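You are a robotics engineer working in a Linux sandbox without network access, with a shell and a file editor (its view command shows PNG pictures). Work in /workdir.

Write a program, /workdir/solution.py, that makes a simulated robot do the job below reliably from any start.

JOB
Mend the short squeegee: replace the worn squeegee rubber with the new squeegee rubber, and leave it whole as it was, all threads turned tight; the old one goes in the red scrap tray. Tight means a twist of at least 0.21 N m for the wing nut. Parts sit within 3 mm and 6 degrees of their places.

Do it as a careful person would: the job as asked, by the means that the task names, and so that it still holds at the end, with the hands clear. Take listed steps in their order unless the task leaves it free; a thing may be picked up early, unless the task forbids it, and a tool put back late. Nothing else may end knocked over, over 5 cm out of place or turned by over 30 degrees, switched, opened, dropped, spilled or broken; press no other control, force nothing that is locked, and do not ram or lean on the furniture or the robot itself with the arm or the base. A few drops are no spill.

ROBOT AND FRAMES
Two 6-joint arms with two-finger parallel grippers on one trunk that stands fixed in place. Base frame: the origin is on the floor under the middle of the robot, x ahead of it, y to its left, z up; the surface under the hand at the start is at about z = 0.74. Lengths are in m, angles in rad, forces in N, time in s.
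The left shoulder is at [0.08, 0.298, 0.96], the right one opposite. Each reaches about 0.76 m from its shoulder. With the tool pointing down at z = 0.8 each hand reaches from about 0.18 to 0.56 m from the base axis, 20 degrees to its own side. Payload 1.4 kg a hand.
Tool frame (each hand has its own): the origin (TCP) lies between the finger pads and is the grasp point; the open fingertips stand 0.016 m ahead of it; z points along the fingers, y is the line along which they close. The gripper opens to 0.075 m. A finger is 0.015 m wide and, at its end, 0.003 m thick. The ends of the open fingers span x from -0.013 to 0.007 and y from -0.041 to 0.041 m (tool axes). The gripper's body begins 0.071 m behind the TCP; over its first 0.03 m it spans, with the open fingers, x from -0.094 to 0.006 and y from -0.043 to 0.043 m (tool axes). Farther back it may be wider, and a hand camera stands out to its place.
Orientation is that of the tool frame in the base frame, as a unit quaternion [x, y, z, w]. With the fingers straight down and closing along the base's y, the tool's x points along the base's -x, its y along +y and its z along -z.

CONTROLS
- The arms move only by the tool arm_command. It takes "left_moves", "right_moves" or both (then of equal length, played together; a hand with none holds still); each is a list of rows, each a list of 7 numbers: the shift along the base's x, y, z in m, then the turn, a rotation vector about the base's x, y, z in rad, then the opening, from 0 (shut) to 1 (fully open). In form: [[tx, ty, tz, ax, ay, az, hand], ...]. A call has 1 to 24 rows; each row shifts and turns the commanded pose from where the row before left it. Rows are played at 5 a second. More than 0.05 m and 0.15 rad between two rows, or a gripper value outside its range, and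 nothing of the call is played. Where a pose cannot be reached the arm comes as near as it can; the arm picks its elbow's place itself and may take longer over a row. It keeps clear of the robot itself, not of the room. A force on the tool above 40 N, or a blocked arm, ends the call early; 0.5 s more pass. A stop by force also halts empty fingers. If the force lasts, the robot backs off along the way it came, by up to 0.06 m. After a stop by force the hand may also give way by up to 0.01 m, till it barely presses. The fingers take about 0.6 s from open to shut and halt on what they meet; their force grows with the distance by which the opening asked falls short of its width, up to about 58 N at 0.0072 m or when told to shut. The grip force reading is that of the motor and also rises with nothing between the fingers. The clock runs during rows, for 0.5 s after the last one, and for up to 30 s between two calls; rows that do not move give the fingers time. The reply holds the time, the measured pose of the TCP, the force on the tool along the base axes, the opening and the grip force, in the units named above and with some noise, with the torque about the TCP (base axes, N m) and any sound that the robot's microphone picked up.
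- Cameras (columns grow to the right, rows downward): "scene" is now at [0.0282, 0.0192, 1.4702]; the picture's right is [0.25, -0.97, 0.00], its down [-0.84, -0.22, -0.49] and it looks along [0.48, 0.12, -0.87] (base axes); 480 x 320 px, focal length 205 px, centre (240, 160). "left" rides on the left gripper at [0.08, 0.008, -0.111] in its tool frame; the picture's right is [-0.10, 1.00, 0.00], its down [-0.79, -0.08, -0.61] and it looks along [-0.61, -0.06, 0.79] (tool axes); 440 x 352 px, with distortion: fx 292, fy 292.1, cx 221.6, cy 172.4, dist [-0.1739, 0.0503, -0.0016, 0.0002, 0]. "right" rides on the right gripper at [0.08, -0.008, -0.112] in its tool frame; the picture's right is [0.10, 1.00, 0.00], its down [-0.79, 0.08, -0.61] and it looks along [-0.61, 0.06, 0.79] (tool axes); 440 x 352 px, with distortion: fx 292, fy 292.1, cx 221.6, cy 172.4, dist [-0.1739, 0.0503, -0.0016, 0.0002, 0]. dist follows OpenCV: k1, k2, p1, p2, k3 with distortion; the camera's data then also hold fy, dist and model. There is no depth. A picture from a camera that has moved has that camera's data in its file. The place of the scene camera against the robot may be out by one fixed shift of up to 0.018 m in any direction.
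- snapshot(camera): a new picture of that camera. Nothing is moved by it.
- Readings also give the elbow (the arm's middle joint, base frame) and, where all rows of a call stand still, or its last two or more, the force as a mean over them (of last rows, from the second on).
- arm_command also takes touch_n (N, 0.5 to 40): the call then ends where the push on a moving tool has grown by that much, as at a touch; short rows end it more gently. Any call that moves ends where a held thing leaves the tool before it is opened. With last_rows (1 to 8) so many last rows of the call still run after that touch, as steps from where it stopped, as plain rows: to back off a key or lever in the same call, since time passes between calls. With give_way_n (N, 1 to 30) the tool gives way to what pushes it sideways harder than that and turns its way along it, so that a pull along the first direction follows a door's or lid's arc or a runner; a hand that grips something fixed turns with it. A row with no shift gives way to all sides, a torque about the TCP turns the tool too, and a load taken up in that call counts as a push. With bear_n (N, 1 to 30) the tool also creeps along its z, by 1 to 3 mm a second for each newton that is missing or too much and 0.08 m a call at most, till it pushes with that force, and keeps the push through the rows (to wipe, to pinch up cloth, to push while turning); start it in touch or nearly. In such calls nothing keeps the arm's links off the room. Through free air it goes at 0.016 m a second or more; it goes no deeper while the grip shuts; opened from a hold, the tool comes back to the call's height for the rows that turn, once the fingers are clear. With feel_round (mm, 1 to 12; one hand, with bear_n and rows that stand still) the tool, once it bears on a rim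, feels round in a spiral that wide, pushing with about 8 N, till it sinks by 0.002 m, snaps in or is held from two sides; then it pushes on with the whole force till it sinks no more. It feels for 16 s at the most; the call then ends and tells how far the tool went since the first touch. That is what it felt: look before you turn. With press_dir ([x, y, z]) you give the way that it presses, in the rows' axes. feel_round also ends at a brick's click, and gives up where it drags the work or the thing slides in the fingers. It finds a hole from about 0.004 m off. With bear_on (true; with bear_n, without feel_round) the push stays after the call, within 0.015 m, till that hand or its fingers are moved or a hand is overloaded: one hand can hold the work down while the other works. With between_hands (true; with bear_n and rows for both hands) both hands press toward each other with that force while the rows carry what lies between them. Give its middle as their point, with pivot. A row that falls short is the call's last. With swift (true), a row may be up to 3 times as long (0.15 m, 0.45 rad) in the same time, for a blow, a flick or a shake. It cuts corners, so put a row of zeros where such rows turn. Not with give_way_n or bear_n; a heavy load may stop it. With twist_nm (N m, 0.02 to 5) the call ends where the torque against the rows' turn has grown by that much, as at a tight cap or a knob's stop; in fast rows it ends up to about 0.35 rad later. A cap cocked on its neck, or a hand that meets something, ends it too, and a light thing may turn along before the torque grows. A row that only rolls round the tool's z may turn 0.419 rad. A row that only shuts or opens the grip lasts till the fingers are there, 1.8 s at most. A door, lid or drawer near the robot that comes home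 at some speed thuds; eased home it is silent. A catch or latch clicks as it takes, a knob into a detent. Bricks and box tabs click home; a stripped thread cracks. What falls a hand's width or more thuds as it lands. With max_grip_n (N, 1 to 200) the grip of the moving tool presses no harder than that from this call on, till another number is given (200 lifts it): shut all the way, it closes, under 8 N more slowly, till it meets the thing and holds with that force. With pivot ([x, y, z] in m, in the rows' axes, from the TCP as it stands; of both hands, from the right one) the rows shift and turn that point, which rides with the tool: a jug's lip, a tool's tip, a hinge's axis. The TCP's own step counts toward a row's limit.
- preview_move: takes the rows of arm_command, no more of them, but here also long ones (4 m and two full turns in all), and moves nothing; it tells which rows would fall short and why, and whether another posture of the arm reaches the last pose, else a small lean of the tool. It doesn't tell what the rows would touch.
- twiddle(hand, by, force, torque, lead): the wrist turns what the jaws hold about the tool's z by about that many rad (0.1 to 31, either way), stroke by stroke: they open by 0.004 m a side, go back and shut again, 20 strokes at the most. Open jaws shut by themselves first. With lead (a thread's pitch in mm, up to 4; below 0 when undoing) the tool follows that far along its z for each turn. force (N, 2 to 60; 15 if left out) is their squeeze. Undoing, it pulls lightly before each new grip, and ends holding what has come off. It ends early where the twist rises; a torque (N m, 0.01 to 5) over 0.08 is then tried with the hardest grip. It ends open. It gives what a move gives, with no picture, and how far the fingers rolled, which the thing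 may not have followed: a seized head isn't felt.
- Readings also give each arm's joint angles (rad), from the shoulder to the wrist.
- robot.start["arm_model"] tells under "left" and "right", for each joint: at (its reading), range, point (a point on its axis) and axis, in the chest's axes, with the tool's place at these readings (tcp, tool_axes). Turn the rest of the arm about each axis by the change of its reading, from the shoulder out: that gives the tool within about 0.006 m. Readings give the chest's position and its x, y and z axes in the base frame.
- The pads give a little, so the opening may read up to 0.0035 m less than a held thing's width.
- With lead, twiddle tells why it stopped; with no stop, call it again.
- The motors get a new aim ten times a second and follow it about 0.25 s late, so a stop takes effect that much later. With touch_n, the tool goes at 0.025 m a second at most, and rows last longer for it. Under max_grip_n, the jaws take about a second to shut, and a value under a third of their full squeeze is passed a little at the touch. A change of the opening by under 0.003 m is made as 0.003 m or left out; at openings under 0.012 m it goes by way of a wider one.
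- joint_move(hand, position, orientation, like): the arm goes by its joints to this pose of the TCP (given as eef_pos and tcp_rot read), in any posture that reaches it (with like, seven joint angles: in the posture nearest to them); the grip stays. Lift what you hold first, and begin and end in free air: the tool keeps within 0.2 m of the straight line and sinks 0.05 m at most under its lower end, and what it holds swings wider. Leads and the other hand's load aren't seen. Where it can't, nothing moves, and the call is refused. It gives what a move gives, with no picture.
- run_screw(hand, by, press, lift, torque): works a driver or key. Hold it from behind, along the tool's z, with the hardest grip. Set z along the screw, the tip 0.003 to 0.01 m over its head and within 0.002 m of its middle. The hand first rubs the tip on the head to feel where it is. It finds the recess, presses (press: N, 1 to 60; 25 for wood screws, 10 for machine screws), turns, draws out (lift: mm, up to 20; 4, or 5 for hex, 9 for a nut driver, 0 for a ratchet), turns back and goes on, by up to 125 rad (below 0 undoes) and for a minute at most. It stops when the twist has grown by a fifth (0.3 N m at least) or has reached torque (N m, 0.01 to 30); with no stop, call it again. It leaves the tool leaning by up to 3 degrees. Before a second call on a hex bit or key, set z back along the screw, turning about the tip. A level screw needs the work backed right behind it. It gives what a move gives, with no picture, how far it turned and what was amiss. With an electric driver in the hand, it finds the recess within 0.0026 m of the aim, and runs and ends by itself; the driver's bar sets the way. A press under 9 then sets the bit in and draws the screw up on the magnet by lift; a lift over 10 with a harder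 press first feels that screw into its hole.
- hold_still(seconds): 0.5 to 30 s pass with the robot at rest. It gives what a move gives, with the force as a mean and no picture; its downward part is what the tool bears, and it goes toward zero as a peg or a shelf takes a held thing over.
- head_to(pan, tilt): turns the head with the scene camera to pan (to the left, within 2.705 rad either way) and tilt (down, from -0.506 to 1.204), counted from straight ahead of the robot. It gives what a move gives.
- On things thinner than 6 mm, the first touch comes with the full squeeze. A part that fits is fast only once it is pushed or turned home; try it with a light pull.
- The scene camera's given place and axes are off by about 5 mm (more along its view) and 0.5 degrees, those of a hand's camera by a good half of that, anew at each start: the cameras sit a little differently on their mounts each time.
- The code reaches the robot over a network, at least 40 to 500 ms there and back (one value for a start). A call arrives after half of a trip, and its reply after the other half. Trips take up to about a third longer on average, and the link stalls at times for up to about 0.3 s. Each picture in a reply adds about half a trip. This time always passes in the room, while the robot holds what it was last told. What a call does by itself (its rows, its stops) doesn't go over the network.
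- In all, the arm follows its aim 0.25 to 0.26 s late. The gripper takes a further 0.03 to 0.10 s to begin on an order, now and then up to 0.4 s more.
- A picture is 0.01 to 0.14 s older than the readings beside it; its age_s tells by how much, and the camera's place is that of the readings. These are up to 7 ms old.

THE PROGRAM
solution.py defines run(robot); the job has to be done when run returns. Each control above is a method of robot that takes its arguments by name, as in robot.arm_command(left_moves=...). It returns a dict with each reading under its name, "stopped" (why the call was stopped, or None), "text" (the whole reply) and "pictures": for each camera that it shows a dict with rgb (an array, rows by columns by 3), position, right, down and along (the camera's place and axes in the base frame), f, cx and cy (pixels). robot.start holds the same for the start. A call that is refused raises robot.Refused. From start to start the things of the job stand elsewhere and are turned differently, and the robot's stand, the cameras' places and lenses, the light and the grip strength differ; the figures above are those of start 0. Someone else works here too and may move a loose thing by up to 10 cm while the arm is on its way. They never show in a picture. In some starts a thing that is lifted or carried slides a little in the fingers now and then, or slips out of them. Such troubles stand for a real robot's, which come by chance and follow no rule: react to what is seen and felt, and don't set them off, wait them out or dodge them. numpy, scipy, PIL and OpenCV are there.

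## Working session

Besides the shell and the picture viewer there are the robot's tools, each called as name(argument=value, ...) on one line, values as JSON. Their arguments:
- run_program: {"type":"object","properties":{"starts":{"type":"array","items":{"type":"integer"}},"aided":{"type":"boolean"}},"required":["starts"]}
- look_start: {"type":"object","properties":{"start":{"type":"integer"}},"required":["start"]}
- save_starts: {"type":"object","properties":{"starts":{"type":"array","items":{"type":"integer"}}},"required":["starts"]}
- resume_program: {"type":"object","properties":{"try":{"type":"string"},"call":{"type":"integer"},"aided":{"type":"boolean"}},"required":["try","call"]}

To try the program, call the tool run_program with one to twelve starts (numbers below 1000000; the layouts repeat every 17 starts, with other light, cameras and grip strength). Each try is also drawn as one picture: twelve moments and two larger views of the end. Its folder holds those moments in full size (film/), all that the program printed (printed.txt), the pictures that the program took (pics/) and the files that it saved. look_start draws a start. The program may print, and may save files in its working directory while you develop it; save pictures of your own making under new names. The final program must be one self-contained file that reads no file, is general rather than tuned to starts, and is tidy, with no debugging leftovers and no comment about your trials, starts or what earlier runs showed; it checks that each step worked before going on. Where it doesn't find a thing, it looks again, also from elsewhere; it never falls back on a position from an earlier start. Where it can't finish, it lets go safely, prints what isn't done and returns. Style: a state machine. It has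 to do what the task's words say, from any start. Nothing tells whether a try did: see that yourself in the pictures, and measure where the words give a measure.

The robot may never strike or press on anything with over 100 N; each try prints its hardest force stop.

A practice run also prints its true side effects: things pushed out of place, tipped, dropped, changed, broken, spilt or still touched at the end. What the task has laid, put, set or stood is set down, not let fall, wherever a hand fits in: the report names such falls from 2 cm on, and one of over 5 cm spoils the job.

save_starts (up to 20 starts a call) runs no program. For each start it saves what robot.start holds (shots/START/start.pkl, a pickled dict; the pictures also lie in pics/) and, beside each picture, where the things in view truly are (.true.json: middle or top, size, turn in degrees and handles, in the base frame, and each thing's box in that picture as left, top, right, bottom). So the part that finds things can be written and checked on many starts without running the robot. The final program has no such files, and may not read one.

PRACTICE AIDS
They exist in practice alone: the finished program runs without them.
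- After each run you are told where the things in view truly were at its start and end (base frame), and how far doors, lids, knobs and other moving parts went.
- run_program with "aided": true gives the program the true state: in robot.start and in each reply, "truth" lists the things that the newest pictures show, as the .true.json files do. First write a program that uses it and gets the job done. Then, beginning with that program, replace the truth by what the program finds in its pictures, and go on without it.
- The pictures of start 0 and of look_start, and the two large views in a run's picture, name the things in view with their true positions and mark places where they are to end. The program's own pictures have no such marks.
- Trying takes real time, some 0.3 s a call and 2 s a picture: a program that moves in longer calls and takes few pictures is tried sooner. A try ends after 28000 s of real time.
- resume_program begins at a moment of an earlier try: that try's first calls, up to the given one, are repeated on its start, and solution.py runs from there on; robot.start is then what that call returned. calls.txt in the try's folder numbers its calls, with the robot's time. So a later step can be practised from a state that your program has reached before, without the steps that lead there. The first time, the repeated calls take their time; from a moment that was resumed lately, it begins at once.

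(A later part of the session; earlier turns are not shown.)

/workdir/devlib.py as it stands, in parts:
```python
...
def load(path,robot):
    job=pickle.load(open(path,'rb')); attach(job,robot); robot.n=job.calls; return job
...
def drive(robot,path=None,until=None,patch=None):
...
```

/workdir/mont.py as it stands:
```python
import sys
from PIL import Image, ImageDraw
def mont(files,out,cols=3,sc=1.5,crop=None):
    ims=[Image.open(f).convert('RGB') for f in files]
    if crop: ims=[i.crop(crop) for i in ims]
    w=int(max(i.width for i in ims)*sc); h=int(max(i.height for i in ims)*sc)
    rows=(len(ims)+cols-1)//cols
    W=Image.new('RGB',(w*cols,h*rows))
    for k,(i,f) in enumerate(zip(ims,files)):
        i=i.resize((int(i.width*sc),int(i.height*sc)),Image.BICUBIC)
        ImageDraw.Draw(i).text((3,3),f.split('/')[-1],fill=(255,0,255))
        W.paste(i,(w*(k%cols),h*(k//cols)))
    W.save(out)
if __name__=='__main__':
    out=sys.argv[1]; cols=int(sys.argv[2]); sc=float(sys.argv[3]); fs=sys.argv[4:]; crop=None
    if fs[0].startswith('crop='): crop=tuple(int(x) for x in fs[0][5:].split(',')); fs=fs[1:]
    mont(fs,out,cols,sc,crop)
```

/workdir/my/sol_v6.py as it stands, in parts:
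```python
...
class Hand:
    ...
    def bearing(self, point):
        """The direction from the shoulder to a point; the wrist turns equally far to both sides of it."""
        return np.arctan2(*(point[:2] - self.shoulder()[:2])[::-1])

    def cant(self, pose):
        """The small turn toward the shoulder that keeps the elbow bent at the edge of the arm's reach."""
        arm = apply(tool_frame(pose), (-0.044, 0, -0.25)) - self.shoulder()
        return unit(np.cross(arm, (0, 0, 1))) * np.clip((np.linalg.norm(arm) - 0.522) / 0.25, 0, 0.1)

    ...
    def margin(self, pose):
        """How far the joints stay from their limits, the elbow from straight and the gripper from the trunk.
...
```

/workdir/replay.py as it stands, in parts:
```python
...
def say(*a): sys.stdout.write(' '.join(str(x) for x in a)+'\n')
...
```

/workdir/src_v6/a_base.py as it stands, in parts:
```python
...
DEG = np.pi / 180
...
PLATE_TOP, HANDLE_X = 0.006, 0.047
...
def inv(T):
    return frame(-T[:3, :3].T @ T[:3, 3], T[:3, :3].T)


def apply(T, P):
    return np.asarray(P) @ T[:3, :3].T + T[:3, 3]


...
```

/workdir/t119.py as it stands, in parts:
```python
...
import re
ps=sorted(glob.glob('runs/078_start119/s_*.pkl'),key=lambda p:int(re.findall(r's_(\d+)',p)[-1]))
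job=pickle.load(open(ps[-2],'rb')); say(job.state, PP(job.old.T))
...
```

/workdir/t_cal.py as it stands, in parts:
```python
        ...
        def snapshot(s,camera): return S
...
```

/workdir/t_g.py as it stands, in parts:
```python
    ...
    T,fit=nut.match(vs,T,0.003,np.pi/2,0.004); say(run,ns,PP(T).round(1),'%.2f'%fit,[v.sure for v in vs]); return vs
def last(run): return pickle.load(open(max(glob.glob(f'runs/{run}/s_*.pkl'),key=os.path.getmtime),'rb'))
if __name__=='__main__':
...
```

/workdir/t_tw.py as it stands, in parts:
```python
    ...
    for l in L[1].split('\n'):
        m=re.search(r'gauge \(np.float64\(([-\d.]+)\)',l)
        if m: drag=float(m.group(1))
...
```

run_program(starts=[106,108,110,124,247,136,121,123,125,127,264,153])

```text
start 106: the program ran to its end; ended at 1465 s after 979 calls; force stops 0; side effects: none; picture: runs/080_start106/film.png
truly, at the start (base frame, m): new squeegee rubber middle [0.369, 0.295, 0.761], turned -90.0 degrees; clamp bar middle [0.355, 0.06, 0.768], turned -90.0 degrees; wing nut middle [0.355, 0.105, 0.781], turned -90.0 degrees; wing nut middle [0.355, 0.015, 0.781], turned -90.0 degrees; worn squeegee rubber middle [0.343, 0.06, 0.759], turned -90.0 degrees; red scrap tray top [0.375, -0.18, 0.753], turned -90.0 degrees; squeegee work board middle [0.325, 0.06, 0.748], turned -90.0 degrees; squeegee holder middle [0.379, 0.06, 0.767], turned -90.0 degrees; red scrap tray middle [0.375, -0.18, 0.761], turned -90.0 degrees; squeegee leaflet middle [0.652, 0.143, 0.873], turned -83.0 degrees
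truly, at the end (base frame, m): new squeegee rubber middle [0.345, 0.06, 0.759], turned -90.0 degrees; clamp bar middle [0.355, 0.06, 0.768], turned -91.0 degrees; wing nut middle [0.356, 0.105, 0.781], turned 123.0 degrees; wing nut middle [0.355, 0.015, 0.781], turned 110.0 degrees; worn squeegee rubber middle [0.375, -0.178, 0.757], turned -90.0 degrees; red scrap tray top [0.376, -0.18, 0.753], turned -90.0 degrees; red scrap tray middle [0.376, -0.18, 0.761], turned -90.0 degrees; squeegee work board middle [0.326, 0.06, 0.748], turned -90.0 degrees; printed yellow t-shirt middle [0.391, 0.67, 0.775], its own corners (two of the hem, then the upper outer ends) [[0.472, 0.665, 0.742], [0.396, 0.647, 0.741], [0.375, 0.768, 0.741], [0.452, 0.597, 0.743]], the middle of its top edge [0.299, 0.723, 0.742], 17% lying open; squeegee holder middle [0.38, 0.06, 0.767], turned -90.0 degrees
step: find the squeegee and the parts
step: unscrew the wing nuts
step: take the wing nuts off
step: unscrew the wing nuts
step: take the wing nuts off
step: take the clamp bar off
failed: the clamp bar slipped out of the fingers
step: take the clamp bar off
step: put the worn rubber in the scrap tray
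step: fit the new rubber
failed: the new rubber slipped out of the fingers
step: fit the new rubber
step: put the clamp bar back
step: put the wing nuts back
step: tighten the wing nuts
the wing nut holds a twist of 0.43 N m
step: put the wing nuts back
step: tighten the wing nuts
the wing nut holds a twist of 0.44 N m
step: check that both wing nuts are tight
the wing nut holds a twist of 0.44 N m
the wing nut holds a twist of 0.46 N m
step: check the mended squeegee
done: the new rubber is clamped, both wing nuts are tight, and the worn rubber is in the scrap tray

start 108: the program ran to its end; ended at 1528 s after 877 calls; force stops 0; side effects: none; picture: runs/080_start108/film.png
truly, at the start (base frame, m): new squeegee rubber middle [0.469, 0.295, 0.761], turned -90.0 degrees; clamp bar middle [0.455, 0.06, 0.768], turned -90.0 degrees; wing nut middle [0.455, 0.105, 0.781], turned -90.0 degrees; worn squeegee rubber middle [0.443, 0.06, 0.759], turned -90.0 degrees; red scrap tray top [0.475, -0.18, 0.753], turned -90.0 degrees; red scrap tray middle [0.475, -0.18, 0.761], turned -90.0 degrees; squeegee work board middle [0.425, 0.06, 0.748], turned -90.0 degrees; squeegee holder middle [0.479, 0.06, 0.767], turned -90.0 degrees
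truly, at the end (base frame, m): new squeegee rubber middle [0.444, 0.061, 0.759], turned -90.0 degrees; clamp bar middle [0.456, 0.059, 0.768], turned -91.0 degrees; wing nut middle [0.456, 0.105, 0.781], turned -33.0 degrees; wing nut middle [0.455, 0.015, 0.781], turned 134.0 degrees; worn squeegee rubber middle [0.476, -0.184, 0.757], turned -90.0 degrees; red scrap tray top [0.475, -0.18, 0.753], turned -90.0 degrees; red scrap tray middle [0.475, -0.18, 0.761], turned -90.0 degrees; squeegee work board middle [0.425, 0.06, 0.748], turned -90.0 degrees; squeegee holder middle [0.48, 0.06, 0.767], turned -90.0 degrees; printed yellow t-shirt middle [0.491, 0.67, 0.775], its own corners (two of the hem, then the upper outer ends) [[0.572, 0.665, 0.742], [0.496, 0.647, 0.741], [0.475, 0.768, 0.741], [0.552, 0.597, 0.743]], the middle of its top edge [0.399, 0.723, 0.742], 17% lying open
step: find the squeegee and the parts
step: unscrew the wing nuts
step: take the wing nuts off
step: unscrew the wing nuts
step: take the wing nuts off
step: take the clamp bar off
step: put the worn rubber in the scrap tray
step: fit the new rubber
step: put the clamp bar back
step: put the wing nuts back
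step: tighten the wing nuts
the wing nut holds a twist of 0.42 N m
step: put the wing nuts back
step: tighten the wing nuts
the wing nut holds a twist of 0.43 N m
step: check that both wing nuts are tight
the wing nut holds a twist of 0.43 N m
the wing nut holds a twist of 0.44 N m
step: check the mended squeegee
done: the new rubber is clamped, both wing nuts are tight, and the worn rubber is in the scrap tray

start 110: the program ran to its end; ended at 1533 s after 941 calls; force stops 0; side effects: none; picture: runs/080_start110/film.png
truly, at the start (base frame, m): new squeegee rubber middle [0.369, 0.295, 0.761], turned -90.0 degrees; clamp bar middle [0.355, 0.06, 0.768], turned -90.0 degrees; wing nut middle [0.355, 0.105, 0.781], turned -90.0 degrees; wing nut middle [0.355, 0.015, 0.781], turned -90.0 degrees; worn squeegee rubber middle [0.343, 0.06, 0.759], turned -90.0 degrees; red scrap tray top [0.375, -0.18, 0.753], turned -90.0 degrees; red scrap tray middle [0.375, -0.18, 0.761], turned -90.0 degrees; squeegee work board middle [0.325, 0.06, 0.748], turned -90.0 degrees; squeegee holder middle [0.379, 0.06, 0.767], turned -90.0 degrees; squeegee leaflet middle [0.649, 0.106, 0.873], turned -97.0 degrees
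truly, at the end (base frame, m): new squeegee rubber middle [0.344, 0.06, 0.759], turned -91.0 degrees; clamp bar middle [0.356, 0.061, 0.768], turned -91.0 degrees; wing nut middle [0.356, 0.106, 0.781], turned 77.0 degrees; wing nut middle [0.355, 0.016, 0.781], turned 122.0 degrees; worn squeegee rubber middle [0.375, -0.182, 0.757], turned -90.0 degrees; red scrap tray top [0.376, -0.18, 0.753], turned -90.0 degrees; red scrap tray middle [0.376, -0.18, 0.761], turned -90.0 degrees; squeegee work board middle [0.326, 0.06, 0.748], turned -90.0 degrees; printed yellow t-shirt middle [0.391, 0.67, 0.775], its own corners (two of the hem, then the upper outer ends) [[0.471, 0.666, 0.742], [0.396, 0.647, 0.741], [0.374, 0.768, 0.741], [0.452, 0.597, 0.743]], the middle of its top edge [0.299, 0.723, 0.742], 17% lying open; squeegee holder middle [0.38, 0.06, 0.767], turned -90.0 degrees
step: find the squeegee and the parts
step: unscrew the wing nuts
step: take the wing nuts off
step: unscrew the wing nuts
step: take the wing nuts off
step: take the clamp bar off
step: put the worn rubber in the scrap tray
step: fit the new rubber
step: put the clamp bar back
step: put the wing nuts back
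step: tighten the wing nuts
the wing nut holds a twist of 0.48 N m
step: put the wing nuts back
step: tighten the wing nuts
the wing nut holds a twist of 0.46 N m
step: check that both wing nuts are tight
the wing nut holds a twist of 0.54 N m
the wing nut holds a twist of 0.61 N m
step: check the mended squeegee
done: the new rubber is clamped, both wing nuts are tight, and the worn rubber is in the scrap tray

start 124: the program ran to its end; ended at 1628 s after 911 calls; force stops 0; side effects: none; picture: runs/080_start124/film.png
truly, at the start (base frame, m): new squeegee rubber middle [0.469, 0.145, 0.761], turned -90.0 degrees; clamp bar middle [0.455, -0.09, 0.768], turned -90.0 degrees; wing nut middle [0.455, -0.045, 0.781], turned -90.0 degrees; wing nut middle [0.455, -0.135, 0.781], turned -90.0 degrees; worn squeegee rubber middle [0.443, -0.09, 0.759], turned -90.0 degrees; red scrap tray top [0.475, -0.33, 0.753], turned -90.0 degrees; red scrap tray middle [0.475, -0.33, 0.761], turned -90.0 degrees; squeegee work board middle [0.425, -0.09, 0.748], turned -90.0 degrees; squeegee holder middle [0.479, -0.09, 0.767], turned -90.0 degrees
truly, at the end (base frame, m): new squeegee rubber middle [0.444, -0.089, 0.759], turned -91.0 degrees; clamp bar middle [0.455, -0.089, 0.768], turned -90.0 degrees; wing nut middle [0.456, -0.044, 0.781], turned 5.0 degrees; wing nut middle [0.455, -0.134, 0.781], turned -178.0 degrees; worn squeegee rubber middle [0.477, -0.336, 0.757], turned -90.0 degrees; red scrap tray top [0.475, -0.33, 0.753], turned -90.0 degrees; red scrap tray middle [0.475, -0.33, 0.761], turned -90.0 degrees; printed yellow t-shirt middle [0.491, 0.52, 0.775], its own corners (two of the hem, then the upper outer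 ends) [[0.572, 0.515, 0.742], [0.496, 0.497, 0.741], [0.475, 0.618, 0.741], [0.552, 0.447, 0.743]], the middle of its top edge [0.399, 0.573, 0.742], 17% lying open; squeegee work board middle [0.425, -0.09, 0.748], turned -90.0 degrees; squeegee holder middle [0.479, -0.089, 0.767], turned -90.0 degrees
step: find the squeegee and the parts
step: unscrew the wing nuts
step: take the wing nuts off
step: unscrew the wing nuts
step: take the wing nuts off
step: take the clamp bar off
step: put the worn rubber in the scrap tray
step: fit the new rubber
step: put the clamp bar back
step: put the wing nuts back
step: tighten the wing nuts
the wing nut holds a twist of 0.48 N m
step: put the wing nuts back
step: tighten the wing nuts
the wing nut holds a twist of 0.45 N m
step: check that both wing nuts are tight
the wing nut holds a twist of 0.46 N m
the wing nut holds a twist of 0.53 N m
step: check the mended squeegee
done: the new rubber is clamped, both wing nuts are tight, and the worn rubber is in the scrap tray

start 247: the program ran to its end; ended at 1690 s after 1021 calls; force stops 0; side effects: none; picture: runs/080_start247/film.png
truly, at the start (base frame, m): new squeegee rubber middle [0.519, 0.295, 0.761], turned -90.0 degrees; clamp bar middle [0.505, 0.06, 0.768], turned -90.0 degrees; wing nut middle [0.505, 0.015, 0.781], turned -90.0 degrees; worn squeegee rubber middle [0.493, 0.06, 0.759], turned -90.0 degrees; red scrap tray top [0.525, -0.18, 0.753], turned -90.0 degrees; squeegee work board middle [0.475, 0.06, 0.748], turned -90.0 degrees; red scrap tray middle [0.525, -0.18, 0.761], turned -90.0 degrees; squeegee holder middle [0.529, 0.06, 0.767], turned -90.0 degrees
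truly, at the end (base frame, m): new squeegee rubber middle [0.494, 0.061, 0.759], turned -91.0 degrees; clamp bar middle [0.506, 0.061, 0.768], turned -91.0 degrees; wing nut middle [0.506, 0.105, 0.781], turned 138.0 degrees; wing nut middle [0.505, 0.015, 0.781], turned 140.0 degrees; worn squeegee rubber middle [0.522, -0.183, 0.757], turned -89.0 degrees; red scrap tray top [0.526, -0.18, 0.753], turned -90.0 degrees; red scrap tray middle [0.526, -0.18, 0.761], turned -90.0 degrees; squeegee work board middle [0.475, 0.06, 0.748], turned -90.0 degrees
step: find the squeegee and the parts
step: unscrew the wing nuts
step: take the wing nuts off
step: unscrew the wing nuts
failed: the right arm was stopped: stopped in row 8 (right hand): the held thing left the tool; the commanded pose is now the measured one
step: unscrew the wing nuts
step: take the wing nuts off
step: take the clamp bar off
step: put the worn rubber in the scrap tray
step: fit the new rubber
step: put the clamp bar back
step: put the wing nuts back
step: tighten the wing nuts
the wing nut holds a twist of 0.68 N m
step: put the wing nuts back
step: tighten the wing nuts
the wing nut holds a twist of 0.42 N m
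step: check that both wing nuts are tight
the wing nut holds a twist of 0.53 N m
the wing nut holds a twist of 0.51 N m
step: check the mended squeegee
done: the new rubber is clamped, both wing nuts are tight, and the worn rubber is in the scrap tray

start 136: the program ran to its end; ended at 1724 s after 983 calls; force stops 0; side effects: none; picture: runs/080_start136/film.png
truly, at the start (base frame, m): new squeegee rubber middle [0.419, 0.345, 0.761], turned -90.0 degrees; clamp bar middle [0.405, 0.11, 0.768], turned -90.0 degrees; wing nut middle [0.405, 0.155, 0.781], turned -90.0 degrees; wing nut middle [0.405, 0.065, 0.781], turned -90.0 degrees; worn squeegee rubber middle [0.393, 0.11, 0.759], turned -90.0 degrees; red scrap tray top [0.425, -0.13, 0.753], turned -90.0 degrees; red scrap tray middle [0.425, -0.13, 0.761], turned -90.0 degrees; squeegee work board middle [0.375, 0.11, 0.748], turned -90.0 degrees; squeegee holder middle [0.429, 0.11, 0.767], turned -90.0 degrees; squeegee leaflet middle [0.679, 0.192, 0.873], turned -103.0 degrees
truly, at the end (base frame, m): new squeegee rubber middle [0.394, 0.11, 0.759], turned -90.0 degrees; clamp bar middle [0.406, 0.11, 0.768], turned -90.0 degrees; wing nut middle [0.406, 0.155, 0.781], turned 133.0 degrees; wing nut middle [0.405, 0.065, 0.781], turned 124.0 degrees; worn squeegee rubber middle [0.428, -0.131, 0.757], turned -89.0 degrees; red scrap tray top [0.426, -0.13, 0.753], turned -90.0 degrees; squeegee work board middle [0.376, 0.11, 0.748], turned -90.0 degrees; red scrap tray middle [0.426, -0.13, 0.761], turned -90.0 degrees; squeegee holder middle [0.43, 0.11, 0.767], turned -90.0 degrees; printed yellow t-shirt middle [0.441, 0.72, 0.775], its own corners (two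 of the hem, then the upper outer ends) [[0.521, 0.716, 0.742], [0.446, 0.697, 0.741], [0.424, 0.818, 0.741], [0.501, 0.647, 0.743]], the middle of its top edge [0.349, 0.773, 0.742], 17% lying open
step: find the squeegee and the parts
step: unscrew the wing nuts
step: take the wing nuts off
step: unscrew the wing nuts
step: take the wing nuts off
step: take the clamp bar off
step: put the worn rubber in the scrap tray
step: fit the new rubber
step: put the clamp bar back
step: put the wing nuts back
step: tighten the wing nuts
the wing nut holds a twist of 0.47 N m
step: put the wing nuts back
step: tighten the wing nuts
the wing nut holds a twist of 0.46 N m
step: check that both wing nuts are tight
the wing nut holds a twist of 0.44 N m
the wing nut holds a twist of 0.48 N m
step: check the mended squeegee
done: the new rubber is clamped, both wing nuts are tight, and the worn rubber is in the scrap tray

start 121: the program ran to its end; ended at 1697 s after 980 calls; force stops 0; side effects: none; picture: runs/080_start121/film.png
truly, at the start (base frame, m): new squeegee rubber middle [0.419, 0.345, 0.761], turned -90.0 degrees; clamp bar middle [0.405, 0.11, 0.768], turned -90.0 degrees; wing nut middle [0.405, 0.155, 0.781], turned -90.0 degrees; wing nut middle [0.405, 0.065, 0.781], turned -90.0 degrees; worn squeegee rubber middle [0.393, 0.11, 0.759], turned -90.0 degrees; red scrap tray middle [0.425, -0.13, 0.761], turned -90.0 degrees; squeegee work board middle [0.375, 0.11, 0.748], turned -90.0 degrees; squeegee holder middle [0.429, 0.11, 0.767], turned -90.0 degrees; squeegee leaflet middle [0.668, 0.117, 0.873], turned -92.0 degrees
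truly, at the end (base frame, m): new squeegee rubber middle [0.395, 0.11, 0.759], turned -90.0 degrees; clamp bar middle [0.406, 0.111, 0.768], turned -90.0 degrees; wing nut middle [0.406, 0.155, 0.781], turned -46.0 degrees; wing nut middle [0.405, 0.065, 0.781], turned 124.0 degrees; worn squeegee rubber middle [0.428, -0.137, 0.757], turned -90.0 degrees; red scrap tray top [0.426, -0.13, 0.753], turned -90.0 degrees; squeegee work board middle [0.376, 0.11, 0.748], turned -90.0 degrees; red scrap tray middle [0.426, -0.13, 0.761], turned -90.0 degrees; squeegee holder middle [0.43, 0.11, 0.767], turned -90.0 degrees
step: find the squeegee and the parts
step: unscrew the wing nuts
step: take the wing nuts off
step: unscrew the wing nuts
step: take the wing nuts off
step: take the clamp bar off
step: put the worn rubber in the scrap tray
step: fit the new rubber
step: put the clamp bar back
step: put the wing nuts back
step: tighten the wing nuts
the wing nut holds a twist of 0.43 N m
step: put the wing nuts back
step: tighten the wing nuts
the wing nut holds a twist of 0.19 N m
the wing nut holds a twist of 0.46 N m
step: check that both wing nuts are tight
the wing nut holds a twist of 0.45 N m
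the wing nut holds a twist of 0.48 N m
step: check the mended squeegee
done: the new rubber is clamped, both wing nuts are tight, and the worn rubber is in the scrap tray

start 123: the program ran to its end; ended at 1418 s after 916 calls; force stops 0; side effects: none; picture: runs/080_start123/film.png
truly, at the start (base frame, m): new squeegee rubber middle [0.369, 0.295, 0.761], turned -90.0 degrees; clamp bar middle [0.355, 0.06, 0.768], turned -90.0 degrees; wing nut middle [0.355, 0.105, 0.781], turned -90.0 degrees; wing nut middle [0.355, 0.015, 0.781], turned -90.0 degrees; worn squeegee rubber middle [0.343, 0.06, 0.759], turned -90.0 degrees; red scrap tray top [0.375, -0.18, 0.753], turned -90.0 degrees; squeegee work board middle [0.325, 0.06, 0.748], turned -90.0 degrees; squeegee holder middle [0.379, 0.06, 0.767], turned -90.0 degrees; red scrap tray middle [0.375, -0.18, 0.761], turned -90.0 degrees; squeegee leaflet middle [0.652, 0.143, 0.873], turned -83.0 degrees
truly, at the end (base frame, m): new squeegee rubber middle [0.345, 0.061, 0.759], turned -90.0 degrees; clamp bar middle [0.356, 0.06, 0.768], turned -91.0 degrees; wing nut middle [0.356, 0.105, 0.781], turned 130.0 degrees; wing nut middle [0.356, 0.015, 0.781], turned -67.0 degrees; worn squeegee rubber middle [0.374, -0.171, 0.757], turned -90.0 degrees; red scrap tray top [0.376, -0.18, 0.753], turned -90.0 degrees; red scrap tray middle [0.376, -0.18, 0.761], turned -90.0 degrees; squeegee work board middle [0.326, 0.06, 0.748], turned -90.0 degrees; squeegee holder middle [0.38, 0.06, 0.767], turned -90.0 degrees; printed yellow t-shirt middle [0.391, 0.67, 0.775], its own corners (two of the hem, then the upper outer ends) [[0.472, 0.665, 0.742], [0.396, 0.647, 0.741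], [0.375, 0.768, 0.741], [0.452, 0.597, 0.743]], the middle of its top edge [0.299, 0.723, 0.742], 17% lying open
step: find the squeegee and the parts
step: unscrew the wing nuts
step: take the wing nuts off
step: unscrew the wing nuts
step: take the wing nuts off
step: take the clamp bar off
step: put the worn rubber in the scrap tray
step: fit the new rubber
step: put the clamp bar back
step: put the wing nuts back
step: tighten the wing nuts
the wing nut holds a twist of 0.47 N m
step: put the wing nuts back
step: tighten the wing nuts
the wing nut holds a twist of 0.48 N m
step: check that both wing nuts are tight
the wing nut holds a twist of 0.50 N m
the wing nut holds a twist of 0.48 N m
step: check the mended squeegee
done: the new rubber is clamped, both wing nuts are tight, and the worn rubber is in the scrap tray

start 125: the program ran to its end; ended at 1595 s after 953 calls; force stops 0; side effects: none; picture: runs/080_start125/film.png
truly, at the start (base frame, m): new squeegee rubber middle [0.469, 0.295, 0.761], turned -90.0 degrees; clamp bar middle [0.455, 0.06, 0.768], turned -90.0 degrees; wing nut middle [0.455, 0.105, 0.781], turned -90.0 degrees; wing nut middle [0.455, 0.015, 0.781], turned -90.0 degrees; worn squeegee rubber middle [0.443, 0.06, 0.759], turned -90.0 degrees; red scrap tray top [0.475, -0.18, 0.753], turned -90.0 degrees; red scrap tray middle [0.475, -0.18, 0.761], turned -90.0 degrees; squeegee work board middle [0.425, 0.06, 0.748], turned -90.0 degrees; squeegee holder middle [0.479, 0.06, 0.767], turned -90.0 degrees; squeegee leaflet middle [0.734, 0.104, 0.873], turned -105.0 degrees
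truly, at the end (base frame, m): new squeegee rubber middle [0.443, 0.061, 0.759], turned -90.0 degrees; clamp bar middle [0.456, 0.061, 0.768], turned -91.0 degrees; wing nut middle [0.456, 0.105, 0.781], turned -50.0 degrees; wing nut middle [0.455, 0.015, 0.781], turned 74.0 degrees; worn squeegee rubber middle [0.476, -0.183, 0.757], turned -89.0 degrees; red scrap tray top [0.476, -0.18, 0.753], turned -90.0 degrees; red scrap tray middle [0.476, -0.18, 0.761], turned -90.0 degrees; squeegee work board middle [0.425, 0.06, 0.748], turned -90.0 degrees; squeegee holder middle [0.479, 0.06, 0.767], turned -90.0 degrees; printed yellow t-shirt middle [0.491, 0.67, 0.775], its own corners (two of the hem, then the upper outer ends) [[0.571, 0.666, 0.742], [0.496, 0.648, 0.741], [0.474, 0.769, 0.741], [0.552, 0.597, 0.743]], the middle of its top edge [0.399, 0.723, 0.742], 17% lying open
step: find the squeegee and the parts
step: unscrew the wing nuts
step: take the wing nuts off
step: unscrew the wing nuts
step: take the wing nuts off
step: take the clamp bar off
failed: the clamp bar slipped out of the fingers
step: take the clamp bar off
step: put the worn rubber in the scrap tray
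step: fit the new rubber
step: put the clamp bar back
step: put the wing nuts back
step: tighten the wing nuts
the wing nut holds a twist of 0.43 N m
step: put the wing nuts back
step: tighten the wing nuts
the wing nut holds a twist of 0.45 N m
step: check that both wing nuts are tight
the wing nut holds a twist of 0.54 N m
the wing nut holds a twist of 0.42 N m
step: check the mended squeegee
done: the new rubber is clamped, both wing nuts are tight, and the worn rubber is in the scrap tray

start 127: the program ran to its end; ended at 1453 s after 930 calls; force stops 0; side effects: none; picture: runs/080_start127/film.png
truly, at the start (base frame, m): new squeegee rubber middle [0.369, 0.295, 0.761], turned -90.0 degrees; clamp bar middle [0.355, 0.06, 0.768], turned -90.0 degrees; wing nut middle [0.355, 0.105, 0.781], turned -90.0 degrees; wing nut middle [0.355, 0.015, 0.781], turned -90.0 degrees; worn squeegee rubber middle [0.343, 0.06, 0.759], turned -90.0 degrees; red scrap tray top [0.375, -0.18, 0.753], turned -90.0 degrees; red scrap tray middle [0.375, -0.18, 0.761], turned -90.0 degrees; squeegee holder middle [0.379, 0.06, 0.767], turned -90.0 degrees; squeegee work board middle [0.325, 0.06, 0.748], turned -90.0 degrees; squeegee leaflet middle [0.649, 0.106, 0.873], turned -97.0 degrees
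truly, at the end (base frame, m): new squeegee rubber middle [0.345, 0.061, 0.759], turned -90.0 degrees; clamp bar middle [0.356, 0.06, 0.768], turned -90.0 degrees; wing nut middle [0.356, 0.106, 0.781], turned 122.0 degrees; wing nut middle [0.356, 0.016, 0.781], turned 115.0 degrees; worn squeegee rubber middle [0.375, -0.176, 0.757], turned -90.0 degrees; red scrap tray top [0.376, -0.18, 0.753], turned -90.0 degrees; red scrap tray middle [0.376, -0.18, 0.761], turned -90.0 degrees; squeegee work board middle [0.326, 0.06, 0.748], turned -90.0 degrees; squeegee holder middle [0.38, 0.061, 0.767], turned -90.0 degrees; printed yellow t-shirt middle [0.391, 0.67, 0.775], its own corners (two of the hem, then the upper outer ends) [[0.471, 0.666, 0.742], [0.396, 0.647, 0.741], [0.374, 0.768, 0.741], [0.452, 0.597, 0.743]], the middle of its top edge [0.299, 0.723, 0.742], 17% lying open
step: find the squeegee and the parts
step: unscrew the wing nuts
step: take the wing nuts off
step: unscrew the wing nuts
step: take the wing nuts off
step: take the clamp bar off
step: put the worn rubber in the scrap tray
step: fit the new rubber
step: put the clamp bar back
step: put the wing nuts back
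step: tighten the wing nuts
the wing nut holds a twist of 0.45 N m
step: put the wing nuts back
step: tighten the wing nuts
the wing nut holds a twist of 0.45 N m
step: check that both wing nuts are tight
the wing nut holds a twist of 0.45 N m
the wing nut holds a twist of 0.46 N m
step: check the mended squeegee
done: the new rubber is clamped, both wing nuts are tight, and the worn rubber is in the scrap tray

start 264: the program ran to its end; ended at 1642 s after 1072 calls; force stops 0; side effects: none; picture: runs/080_start264/film.png
truly, at the start (base frame, m): new squeegee rubber middle [0.519, 0.295, 0.761], turned -90.0 degrees; clamp bar middle [0.505, 0.06, 0.768], turned -90.0 degrees; wing nut middle [0.505, 0.105, 0.781], turned -90.0 degrees; worn squeegee rubber middle [0.493, 0.06, 0.759], turned -90.0 degrees; red scrap tray top [0.525, -0.18, 0.753], turned -90.0 degrees; red scrap tray middle [0.525, -0.18, 0.761], turned -90.0 degrees; squeegee work board middle [0.475, 0.06, 0.748], turned -90.0 degrees; squeegee holder middle [0.529, 0.06, 0.767], turned -90.0 degrees
truly, at the end (base frame, m): new squeegee rubber middle [0.495, 0.06, 0.759], turned -91.0 degrees; clamp bar middle [0.506, 0.06, 0.769], turned -91.0 degrees; wing nut middle [0.505, 0.106, 0.782], turned -47.0 degrees; wing nut middle [0.503, 0.016, 0.782], turned -32.0 degrees; worn squeegee rubber middle [0.525, -0.179, 0.757], turned -89.0 degrees; red scrap tray top [0.526, -0.18, 0.753], turned -90.0 degrees; red scrap tray middle [0.526, -0.18, 0.761], turned -90.0 degrees
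step: find the squeegee and the parts
step: unscrew the wing nuts
step: take the wing nuts off
step: unscrew the wing nuts
step: take the wing nuts off
step: take the clamp bar off
step: put the worn rubber in the scrap tray
failed: the worn rubber slipped out of the fingers
step: put the worn rubber in the scrap tray
step: fit the new rubber
step: put the clamp bar back
step: put the wing nuts back
step: tighten the wing nuts
the wing nut holds a twist of 0.45 N m
step: put the wing nuts back
step: tighten the wing nuts
the wing nut holds a twist of 0.42 N m
step: check that both wing nuts are tight
the wing nut holds a twist of 0.60 N m
the wing nut holds a twist of 0.42 N m
step: check the mended squeegee
done: the new rubber is clamped, both wing nuts are tight, and the worn rubber is in the scrap tray

start 153: the program ran to its end; ended at 1724 s after 928 calls; force stops 0; side effects: none; picture: runs/080_start153/film.png
truly, at the start (base frame, m): new squeegee rubber middle [0.419, 0.345, 0.761], turned -90.0 degrees; clamp bar middle [0.405, 0.11, 0.768], turned -90.0 degrees; wing nut middle [0.405, 0.155, 0.781], turned -90.0 degrees; wing nut middle [0.405, 0.065, 0.781], turned -90.0 degrees; worn squeegee rubber middle [0.393, 0.11, 0.759], turned -90.0 degrees; squeegee work board middle [0.375, 0.11, 0.748], turned -90.0 degrees; squeegee holder middle [0.429, 0.11, 0.767], turned -90.0 degrees; red scrap tray middle [0.425, -0.13, 0.761], turned -90.0 degrees; squeegee leaflet middle [0.679, 0.192, 0.873], turned -103.0 degrees
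truly, at the end (base frame, m): new squeegee rubber middle [0.394, 0.109, 0.759], turned -91.0 degrees; clamp bar middle [0.406, 0.111, 0.768], turned -90.0 degrees; wing nut middle [0.406, 0.155, 0.781], turned 146.0 degrees; wing nut middle [0.405, 0.065, 0.781], turned 77.0 degrees; worn squeegee rubber middle [0.427, -0.135, 0.757], turned -90.0 degrees; red scrap tray top [0.426, -0.13, 0.753], turned -90.0 degrees; squeegee work board middle [0.376, 0.11, 0.748], turned -90.0 degrees; red scrap tray middle [0.426, -0.13, 0.761], turned -90.0 degrees; squeegee holder middle [0.43, 0.11, 0.767], turned -90.0 degrees; printed yellow t-shirt middle [0.441, 0.72, 0.775], its own corners (two of the hem, then the upper outer ends) [[0.522, 0.715, 0.742], [0.446, 0.697, 0.741], [0.425, 0.818, 0.741], [0.502, 0.647, 0.743]], the middle of its top edge [0.349, 0.773, 0.742], 17% lying open
step: find the squeegee and the parts
step: unscrew the wing nuts
step: take the wing nuts off
step: unscrew the wing nuts
step: take the wing nuts off
step: take the clamp bar off
step: put the worn rubber in the scrap tray
step: fit the new rubber
step: put the clamp bar back
step: put the wing nuts back
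step: tighten the wing nuts
the wing nut holds a twist of 0.44 N m
step: put the wing nuts back
step: tighten the wing nuts
the wing nut holds a twist of 0.43 N m
step: check that both wing nuts are tight
the wing nut holds a twist of 0.55 N m
the wing nut holds a twist of 0.46 N m
step: check the mended squeegee
done: the new rubber is clamped, both wing nuts are tight, and the worn rubber is in the scrap tray
```

```bash
cd /workdir && cmp solution.py my/sol_v6.py && echo same; cd runs/080_start264/pics && ls *.png | tail -26 | tr '\n' ' '; python /workdir/mont.py /workdir/my/m264.png 4 1 $(ls *.png | tail -16)
```

```text
same
781_right.png 835_right.png 839_right.png 843_left.png 845_left.png 848_left.png 852_left.png 854_left.png 856_left.png 858_left.png 871_left.png 873_left.png 875_left.png 877_left.png 885_left.png 887_left.png 889_left.png 891_left.png 899_left.png 901_left.png 903_left.png 905_left.png 910_left.png 917_left.png 921_left.png 925_left.png 
```

View /workdir/runs/080_start264/film.png

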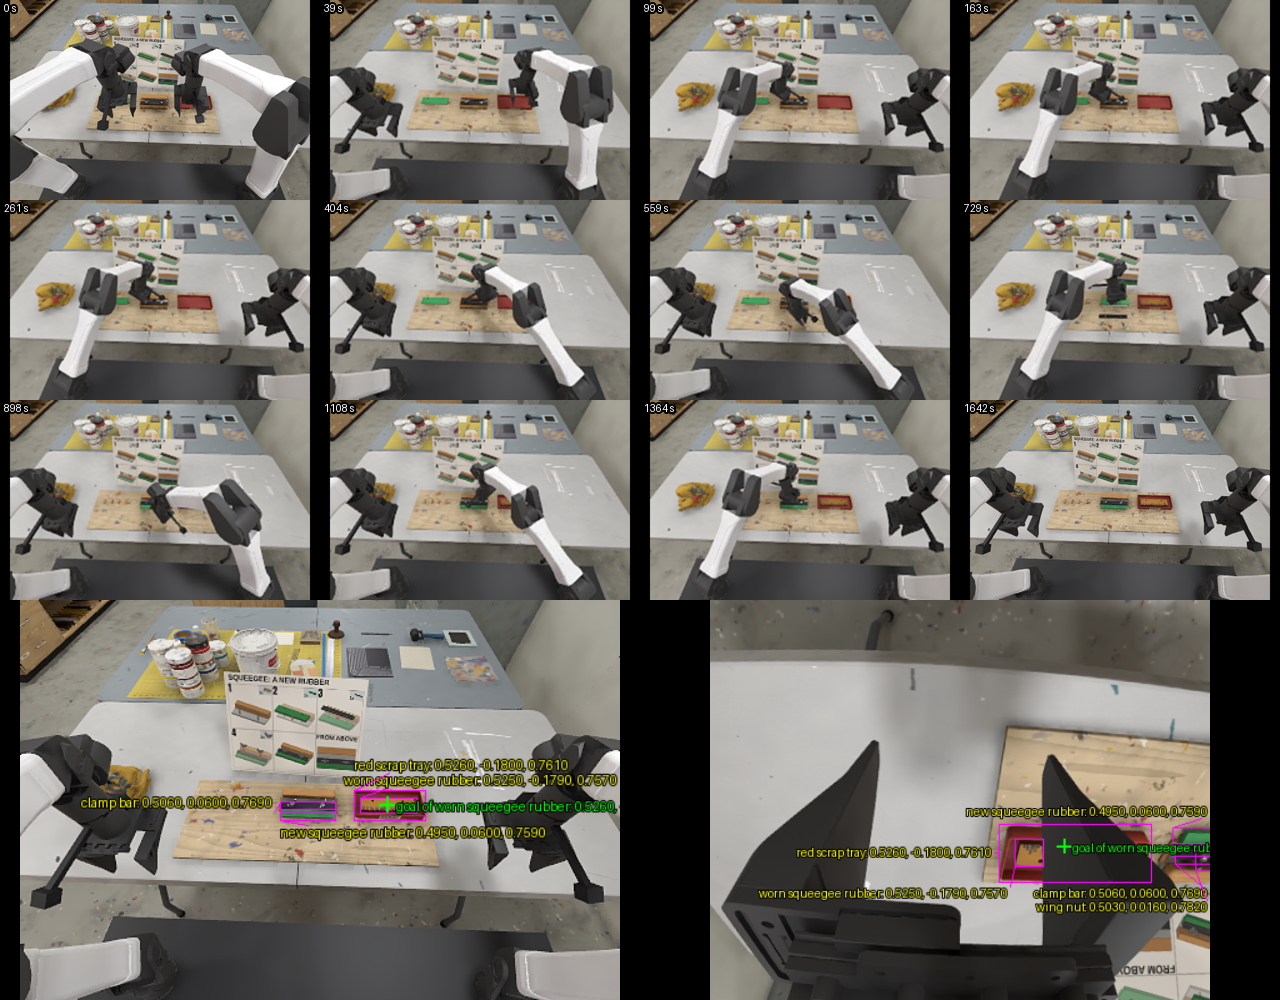

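```bash
cd /workdir && tail -14 runs/080_start264/calls.txt; cat > solution.py <<'E'
def run(robot):
    for c in ("left", "right", "scene"):
        r = robot.snapshot(camera=c)
        for t in r.get("truth") or []:
            if any(k in t["name"] for k in ("holder", "bar", "nut", "new")):
                print(c, {k: t[k] for k in t if k in ("name", "centre", "yaw", "tilt")})
E
cd runs/080_start247; ls pics/*.png | xargs -n1 basename | sed -n 28,50p | tr '\n' ' '; grep -n hold_still calls.txt
```

```text
1059 1621.1 s snapshot
1060 1623.9 s arm_command
1061 1625.8 s arm_command
1062 1627.6 s arm_command
1063 1627.7 s snapshot
1064 1629.4 s arm_command
1065 1631.2 s arm_command
1066 1631.3 s snapshot
1067 1634.3 s arm_command
1068 1637.5 s arm_command
1069 1637.6 s snapshot
1070 1638.9 s arm_command
1071 1639.0 s snapshot
1072 1641.5 s arm_command
1029_right.png 1043_right.png 1047_right.png 1052_left.png 1056_left.png 1059_left.png 1073_left.png 1077_left.png 1080_left.png 1083_right.png 1085_right.png 179_left.png 183_left.png 187_left.png 189_left.png 191_left.png 193_left.png 195_left.png 202_left.png 210_left.png 216_right.png 220_right.png 223_right.png 17:17 26.4 s hold_still
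19:19 28.5 s hold_still
295:295 555.0 s hold_still
299:299 559.7 s hold_still
```

resume_program(try="080_start264", call=1063, aided=true)

```text
start 264: the program ran to its end; ended at 1628 s after 3 calls; force stops 0; side effects: none; picture: runs/081_start264/film.png
truly, at the start (base frame, m): new squeegee rubber middle [0.519, 0.295, 0.761], turned -90.0 degrees; clamp bar middle [0.505, 0.06, 0.768], turned -90.0 degrees; wing nut middle [0.505, 0.105, 0.781], turned -90.0 degrees; worn squeegee rubber middle [0.493, 0.06, 0.759], turned -90.0 degrees; red scrap tray top [0.525, -0.18, 0.753], turned -90.0 degrees; red scrap tray middle [0.525, -0.18, 0.761], turned -90.0 degrees; squeegee work board middle [0.475, 0.06, 0.748], turned -90.0 degrees; squeegee holder middle [0.529, 0.06, 0.767], turned -90.0 degrees
truly, at the end (base frame, m): new squeegee rubber middle [0.495, 0.06, 0.759], turned -91.0 degrees; clamp bar middle [0.506, 0.06, 0.769], turned -91.0 degrees; wing nut middle [0.505, 0.106, 0.782], turned -47.0 degrees; wing nut middle [0.503, 0.016, 0.782], turned -32.0 degrees; worn squeegee rubber middle [0.525, -0.179, 0.757], turned -89.0 degrees; red scrap tray top [0.526, -0.18, 0.753], turned -90.0 degrees; squeegee holder middle [0.529, 0.06, 0.77], turned -91.0 degrees; squeegee work board middle [0.475, 0.06, 0.748], turned -90.0 degrees; squeegee leaflet middle [0.742, 0.109, 0.873], turned -94.0 degrees; red scrap tray middle [0.526, -0.18, 0.761], turned -90.0 degrees
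left {'name': 'new squeegee rubber', 'centre': [0.495, 0.06, 0.759], 'yaw': -91.0, 'tilt': 4}
left {'name': 'clamp bar', 'centre': [0.506, 0.06, 0.769], 'yaw': -91.0, 'tilt': 4}
left {'name': 'wing nut', 'centre': [0.505, 0.106, 0.782], 'yaw': -47.0, 'tilt': 4}
left {'name': 'wing nut', 'centre': [0.503, 0.016, 0.782], 'yaw': -32.0, 'tilt': 4}
left {'name': 'squeegee holder', 'centre': [0.529, 0.06, 0.77], 'yaw': -91.0, 'tilt': 4}
right {'name': 'new squeegee rubber', 'centre': [0.495, 0.06, 0.759], 'yaw': -91.0, 'tilt': 4}
right {'name': 'clamp bar', 'centre': [0.506, 0.06, 0.769], 'yaw': -91.0, 'tilt': 4}
right {'name': 'wing nut', 'centre': [0.505, 0.106, 0.782], 'yaw': -47.0, 'tilt': 4}
right {'name': 'wing nut', 'centre': [0.503, 0.016, 0.782], 'yaw': -32.0, 'tilt': 4}
right {'name': 'squeegee holder', 'centre': [0.529, 0.06, 0.77], 'yaw': -91.0, 'tilt': 4}
scene {'name': 'new squeegee rubber', 'centre': [0.495, 0.06, 0.759], 'yaw': -91.0, 'tilt': 4}
scene {'name': 'clamp bar', 'centre': [0.506, 0.06, 0.769], 'yaw': -91.0, 'tilt': 4}
scene {'name': 'wing nut', 'centre': [0.505, 0.106, 0.782], 'yaw': -47.0, 'tilt': 4}
scene {'name': 'wing nut', 'centre': [0.503, 0.016, 0.782], 'yaw': -32.0, 'tilt': 4}
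scene {'name': 'squeegee holder', 'centre': [0.529, 0.06, 0.77], 'yaw': -91.0, 'tilt': 4}
```

```bash
cd /workdir && cat > solution.py <<'E'
import sys; sys.path.insert(0,'/workdir')
from devlib import *
def run(robot): drive(robot,None,'unscrew_nut')
E
cd runs/080_start247; sed -n 286,306p calls.txt | tr '\n' ';'; cd pics; F=$(ls *.png | sort -n | awk -F_ '$1>=216 && $1<=380' | head -8); echo $F; python /workdir/mont.py /workdir/my/m247.png 4 1 $F
```

```text
286 536.9 s arm_command;287 537.9 s arm_command;288 540.8 s arm_command;289 541.9 s arm_command;290 543.0 s arm_command;291 546.9 s arm_command;292 549.5 s arm_command;293 550.4 s arm_command;294 553.8 s arm_command;295 555.0 s hold_still;296 556.0 s arm_command;297 557.1 s arm_command;298 558.5 s arm_command;299 559.7 s hold_still;300 560.8 s arm_command;301 562.1 s arm_command;302 563.6 s arm_command;303 563.8 s snapshot;304 566.9 s arm_command;305 568.8 s arm_command;306 570.9 s arm_command;216_right.png 220_right.png 223_right.png 347_right.png 352_right.png 355_right.png 357_right.png 359_right.png
```

run_program(starts=[264], aided=true)

```text
start 264: the program ran to its end; ended at 47 s after 34 calls; force stops 0; side effects: none; picture: runs/082_start264/film.png
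truly, at the start (base frame, m): new squeegee rubber middle [0.519, 0.295, 0.761], turned -90.0 degrees; clamp bar middle [0.505, 0.06, 0.768], turned -90.0 degrees; wing nut middle [0.505, 0.105, 0.781], turned -90.0 degrees; worn squeegee rubber middle [0.493, 0.06, 0.759], turned -90.0 degrees; red scrap tray top [0.525, -0.18, 0.753], turned -90.0 degrees; red scrap tray middle [0.525, -0.18, 0.761], turned -90.0 degrees; squeegee work board middle [0.475, 0.06, 0.748], turned -90.0 degrees; squeegee holder middle [0.529, 0.06, 0.767], turned -90.0 degrees
truly, at the end (base frame, m): new squeegee rubber middle [0.519, 0.295, 0.761], turned -90.0 degrees; clamp bar middle [0.505, 0.06, 0.768], turned -90.0 degrees; wing nut middle [0.505, 0.105, 0.781], turned -90.0 degrees; wing nut middle [0.505, 0.015, 0.781], turned -90.0 degrees; worn squeegee rubber middle [0.493, 0.06, 0.759], turned -90.0 degrees; squeegee work board middle [0.475, 0.06, 0.748], turned -90.0 degrees; squeegee holder middle [0.529, 0.06, 0.767], turned -90.0 degrees; red scrap tray middle [0.525, -0.18, 0.761], turned -90.0 degrees; squeegee leaflet middle [0.742, 0.109, 0.873], turned -94.0 degrees
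unscrew_nut {}
```

View /workdir/my/m247.png

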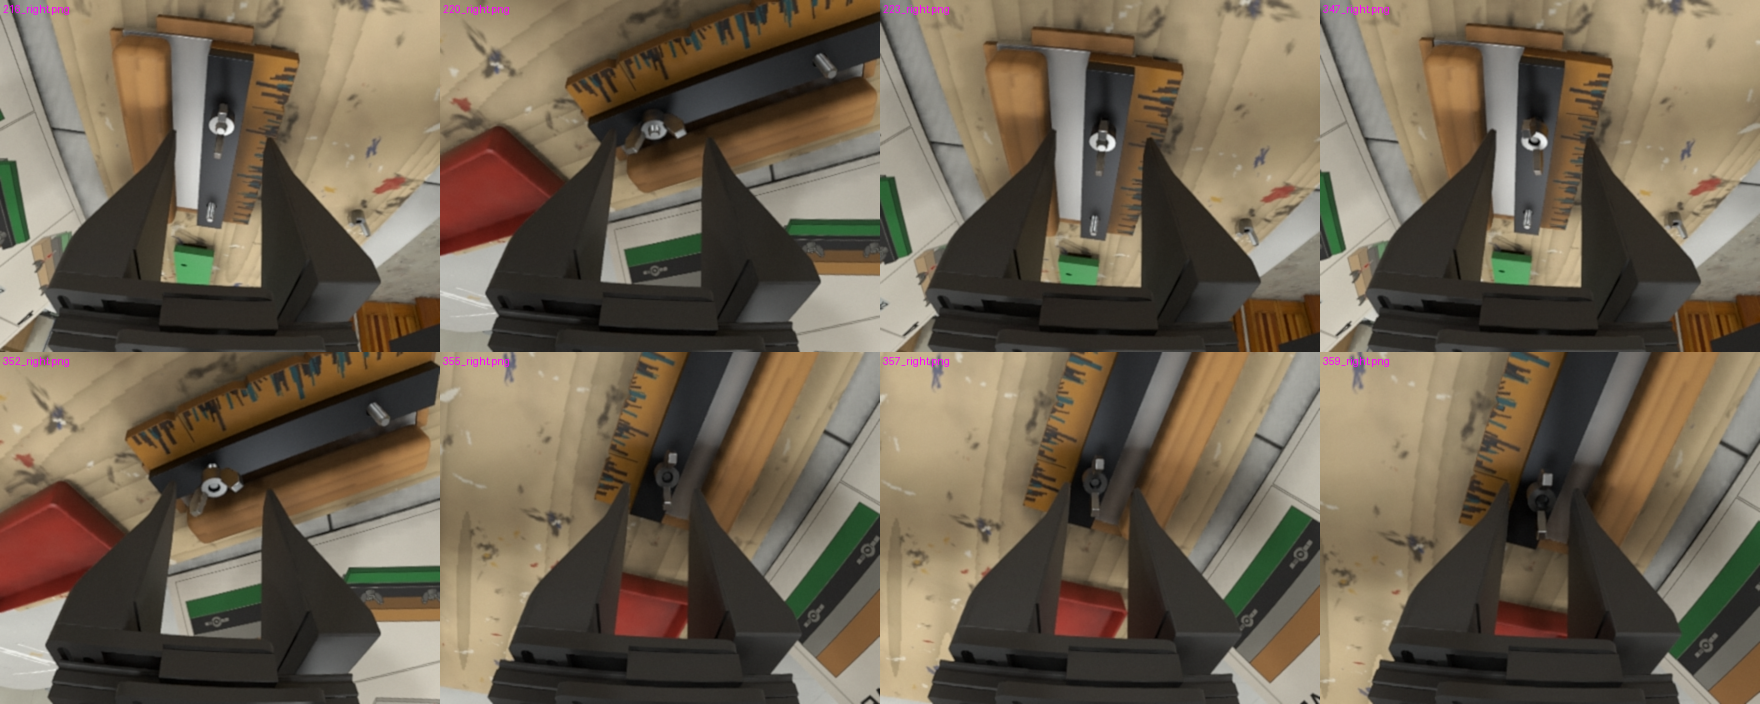

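```bash
cd /workdir && cp my/sol_v6.py solution.py && grep -n "def tool_frame" -A6 src/a_base.py; cat > t1.py <<'E'
from replay import *
import re
for run in ['082_start264','078_start119']+sorted(d[5:] for d in glob.glob('runs/076_*')):
    ps=sorted(glob.glob(f'runs/{run}/s_*.pkl'),key=lambda p:int(re.findall(r's_(\d+)',p)[-1]))
    if not ps: continue
    job=pickle.load(open(ps[0],'rb'))
    say(run, apply(inv(job.hands[0].work),(0,0,0)).round(3).tolist())
    for h in job.hands:
        for y in (0,h.sign*0.045):
            p=np.array([HANDLE_X,y,0.036])
            say(h.side,y,[[round(min(h.margin(np.r_[p+(0,0,dz),h.bearing(p),l*DEG]) for dz in (0,0.03)),3), round(np.linalg.norm(h.cant(np.r_[p,h.bearing(p),l*DEG])),3)] for l in (-20,-10,0,10)].__repr__().replace('np.float64',''))
E
python t1.py
```

```text
113:def tool_frame(pose):
114-    """A pose is (x, y, z, yaw, lean): the point between the fingertips, and the lean toward the camera."""
115-    R = turn((0, 0, pose[3])) @ turn((0, -pose[4], 0)) @ np.diag([-1.0, 1.0, -1.0])
116-    return frame(pose[:3], R)
117-
118-
119-def pose_of(T, near):
082_start264 [0.529, 0.042, 0.749]
left 0 [[-1.0, (0.1)], [-1.0, (0.1)], [-1.0, (0.1)], [-1.0, (0.1)]]
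left 0.045 [[-1.0, (0.1)], [-1.0, (0.1)], [-1.0, (0.1)], [(-0.013), (0.1)]]
right 0 [[-1.0, (0.1)], [-1.0, (0.1)], [-1.0, (0.1)], [-1.0, (0.1)]]
right -0.045 [[-1.0, (0.1)], [-1.0, (0.1)], [-1.0, (0.1)], [-1.0, (0.1)]]
078_start119 [0.4, 0.127, 0.749]
left 0 [[-1.0, (0.1)], [(0.031), (0.0)], [(0.236), (0.0)], [(0.317), (0.0)]]
left 0.045 [[(-0.069), (0.067)], [(0.155), (0.0)], [(0.272), (0.0)], [(0.323), (0.0)]]
right 0 [[-1.0, (0.1)], [-1.0, (0.1)], [-1.0, (0.1)], [-1.0, (0.1)]]
right -0.045 [[-1.0, (0.1)], [-1.0, (0.1)], [-1.0, (0.1)], [(0.028), (0.099)]]
076_start18 [0.374, 0.066, 0.749]
left 0 [[(-0.187), (0.1)], [(0.066), (0.0)], [(0.254), (0.0)], [(0.332), (0.0)]]
left 0.045 [[(-0.044), (0.056)], [(0.162), (0.0)], [(0.298), (0.0)], [(0.302), (0.0)]]
right 0 [[-1.0, (0.1)], [-1.0, (0.1)], [(0.006), (0.1)], [(0.175), (0.0)]]
right -0.045 [[-1.0, (0.1)], [-1.0, (0.1)], [(0.123), (0.043)], [(0.254), (0.0)]]
076_start26 [0.536, 0.055, 0.749]
left 0 [[-1.0, (0.1)], [-1.0, (0.1)], [-1.0, (0.1)], [-1.0, (0.1)]]
left 0.045 [[-1.0, (0.1)], [-1.0, (0.1)], [-1.0, (0.1)], [(-0.007), (0.1)]]
right 0 [[-1.0, (0.1)], [-1.0, (0.1)], [-1.0, (0.1)], [-1.0, (0.1)]]
right -0.045 [[-1.0, (0.1)], [-1.0, (0.1)], [-1.0, (0.1)], [-1.0, (0.1)]]
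```

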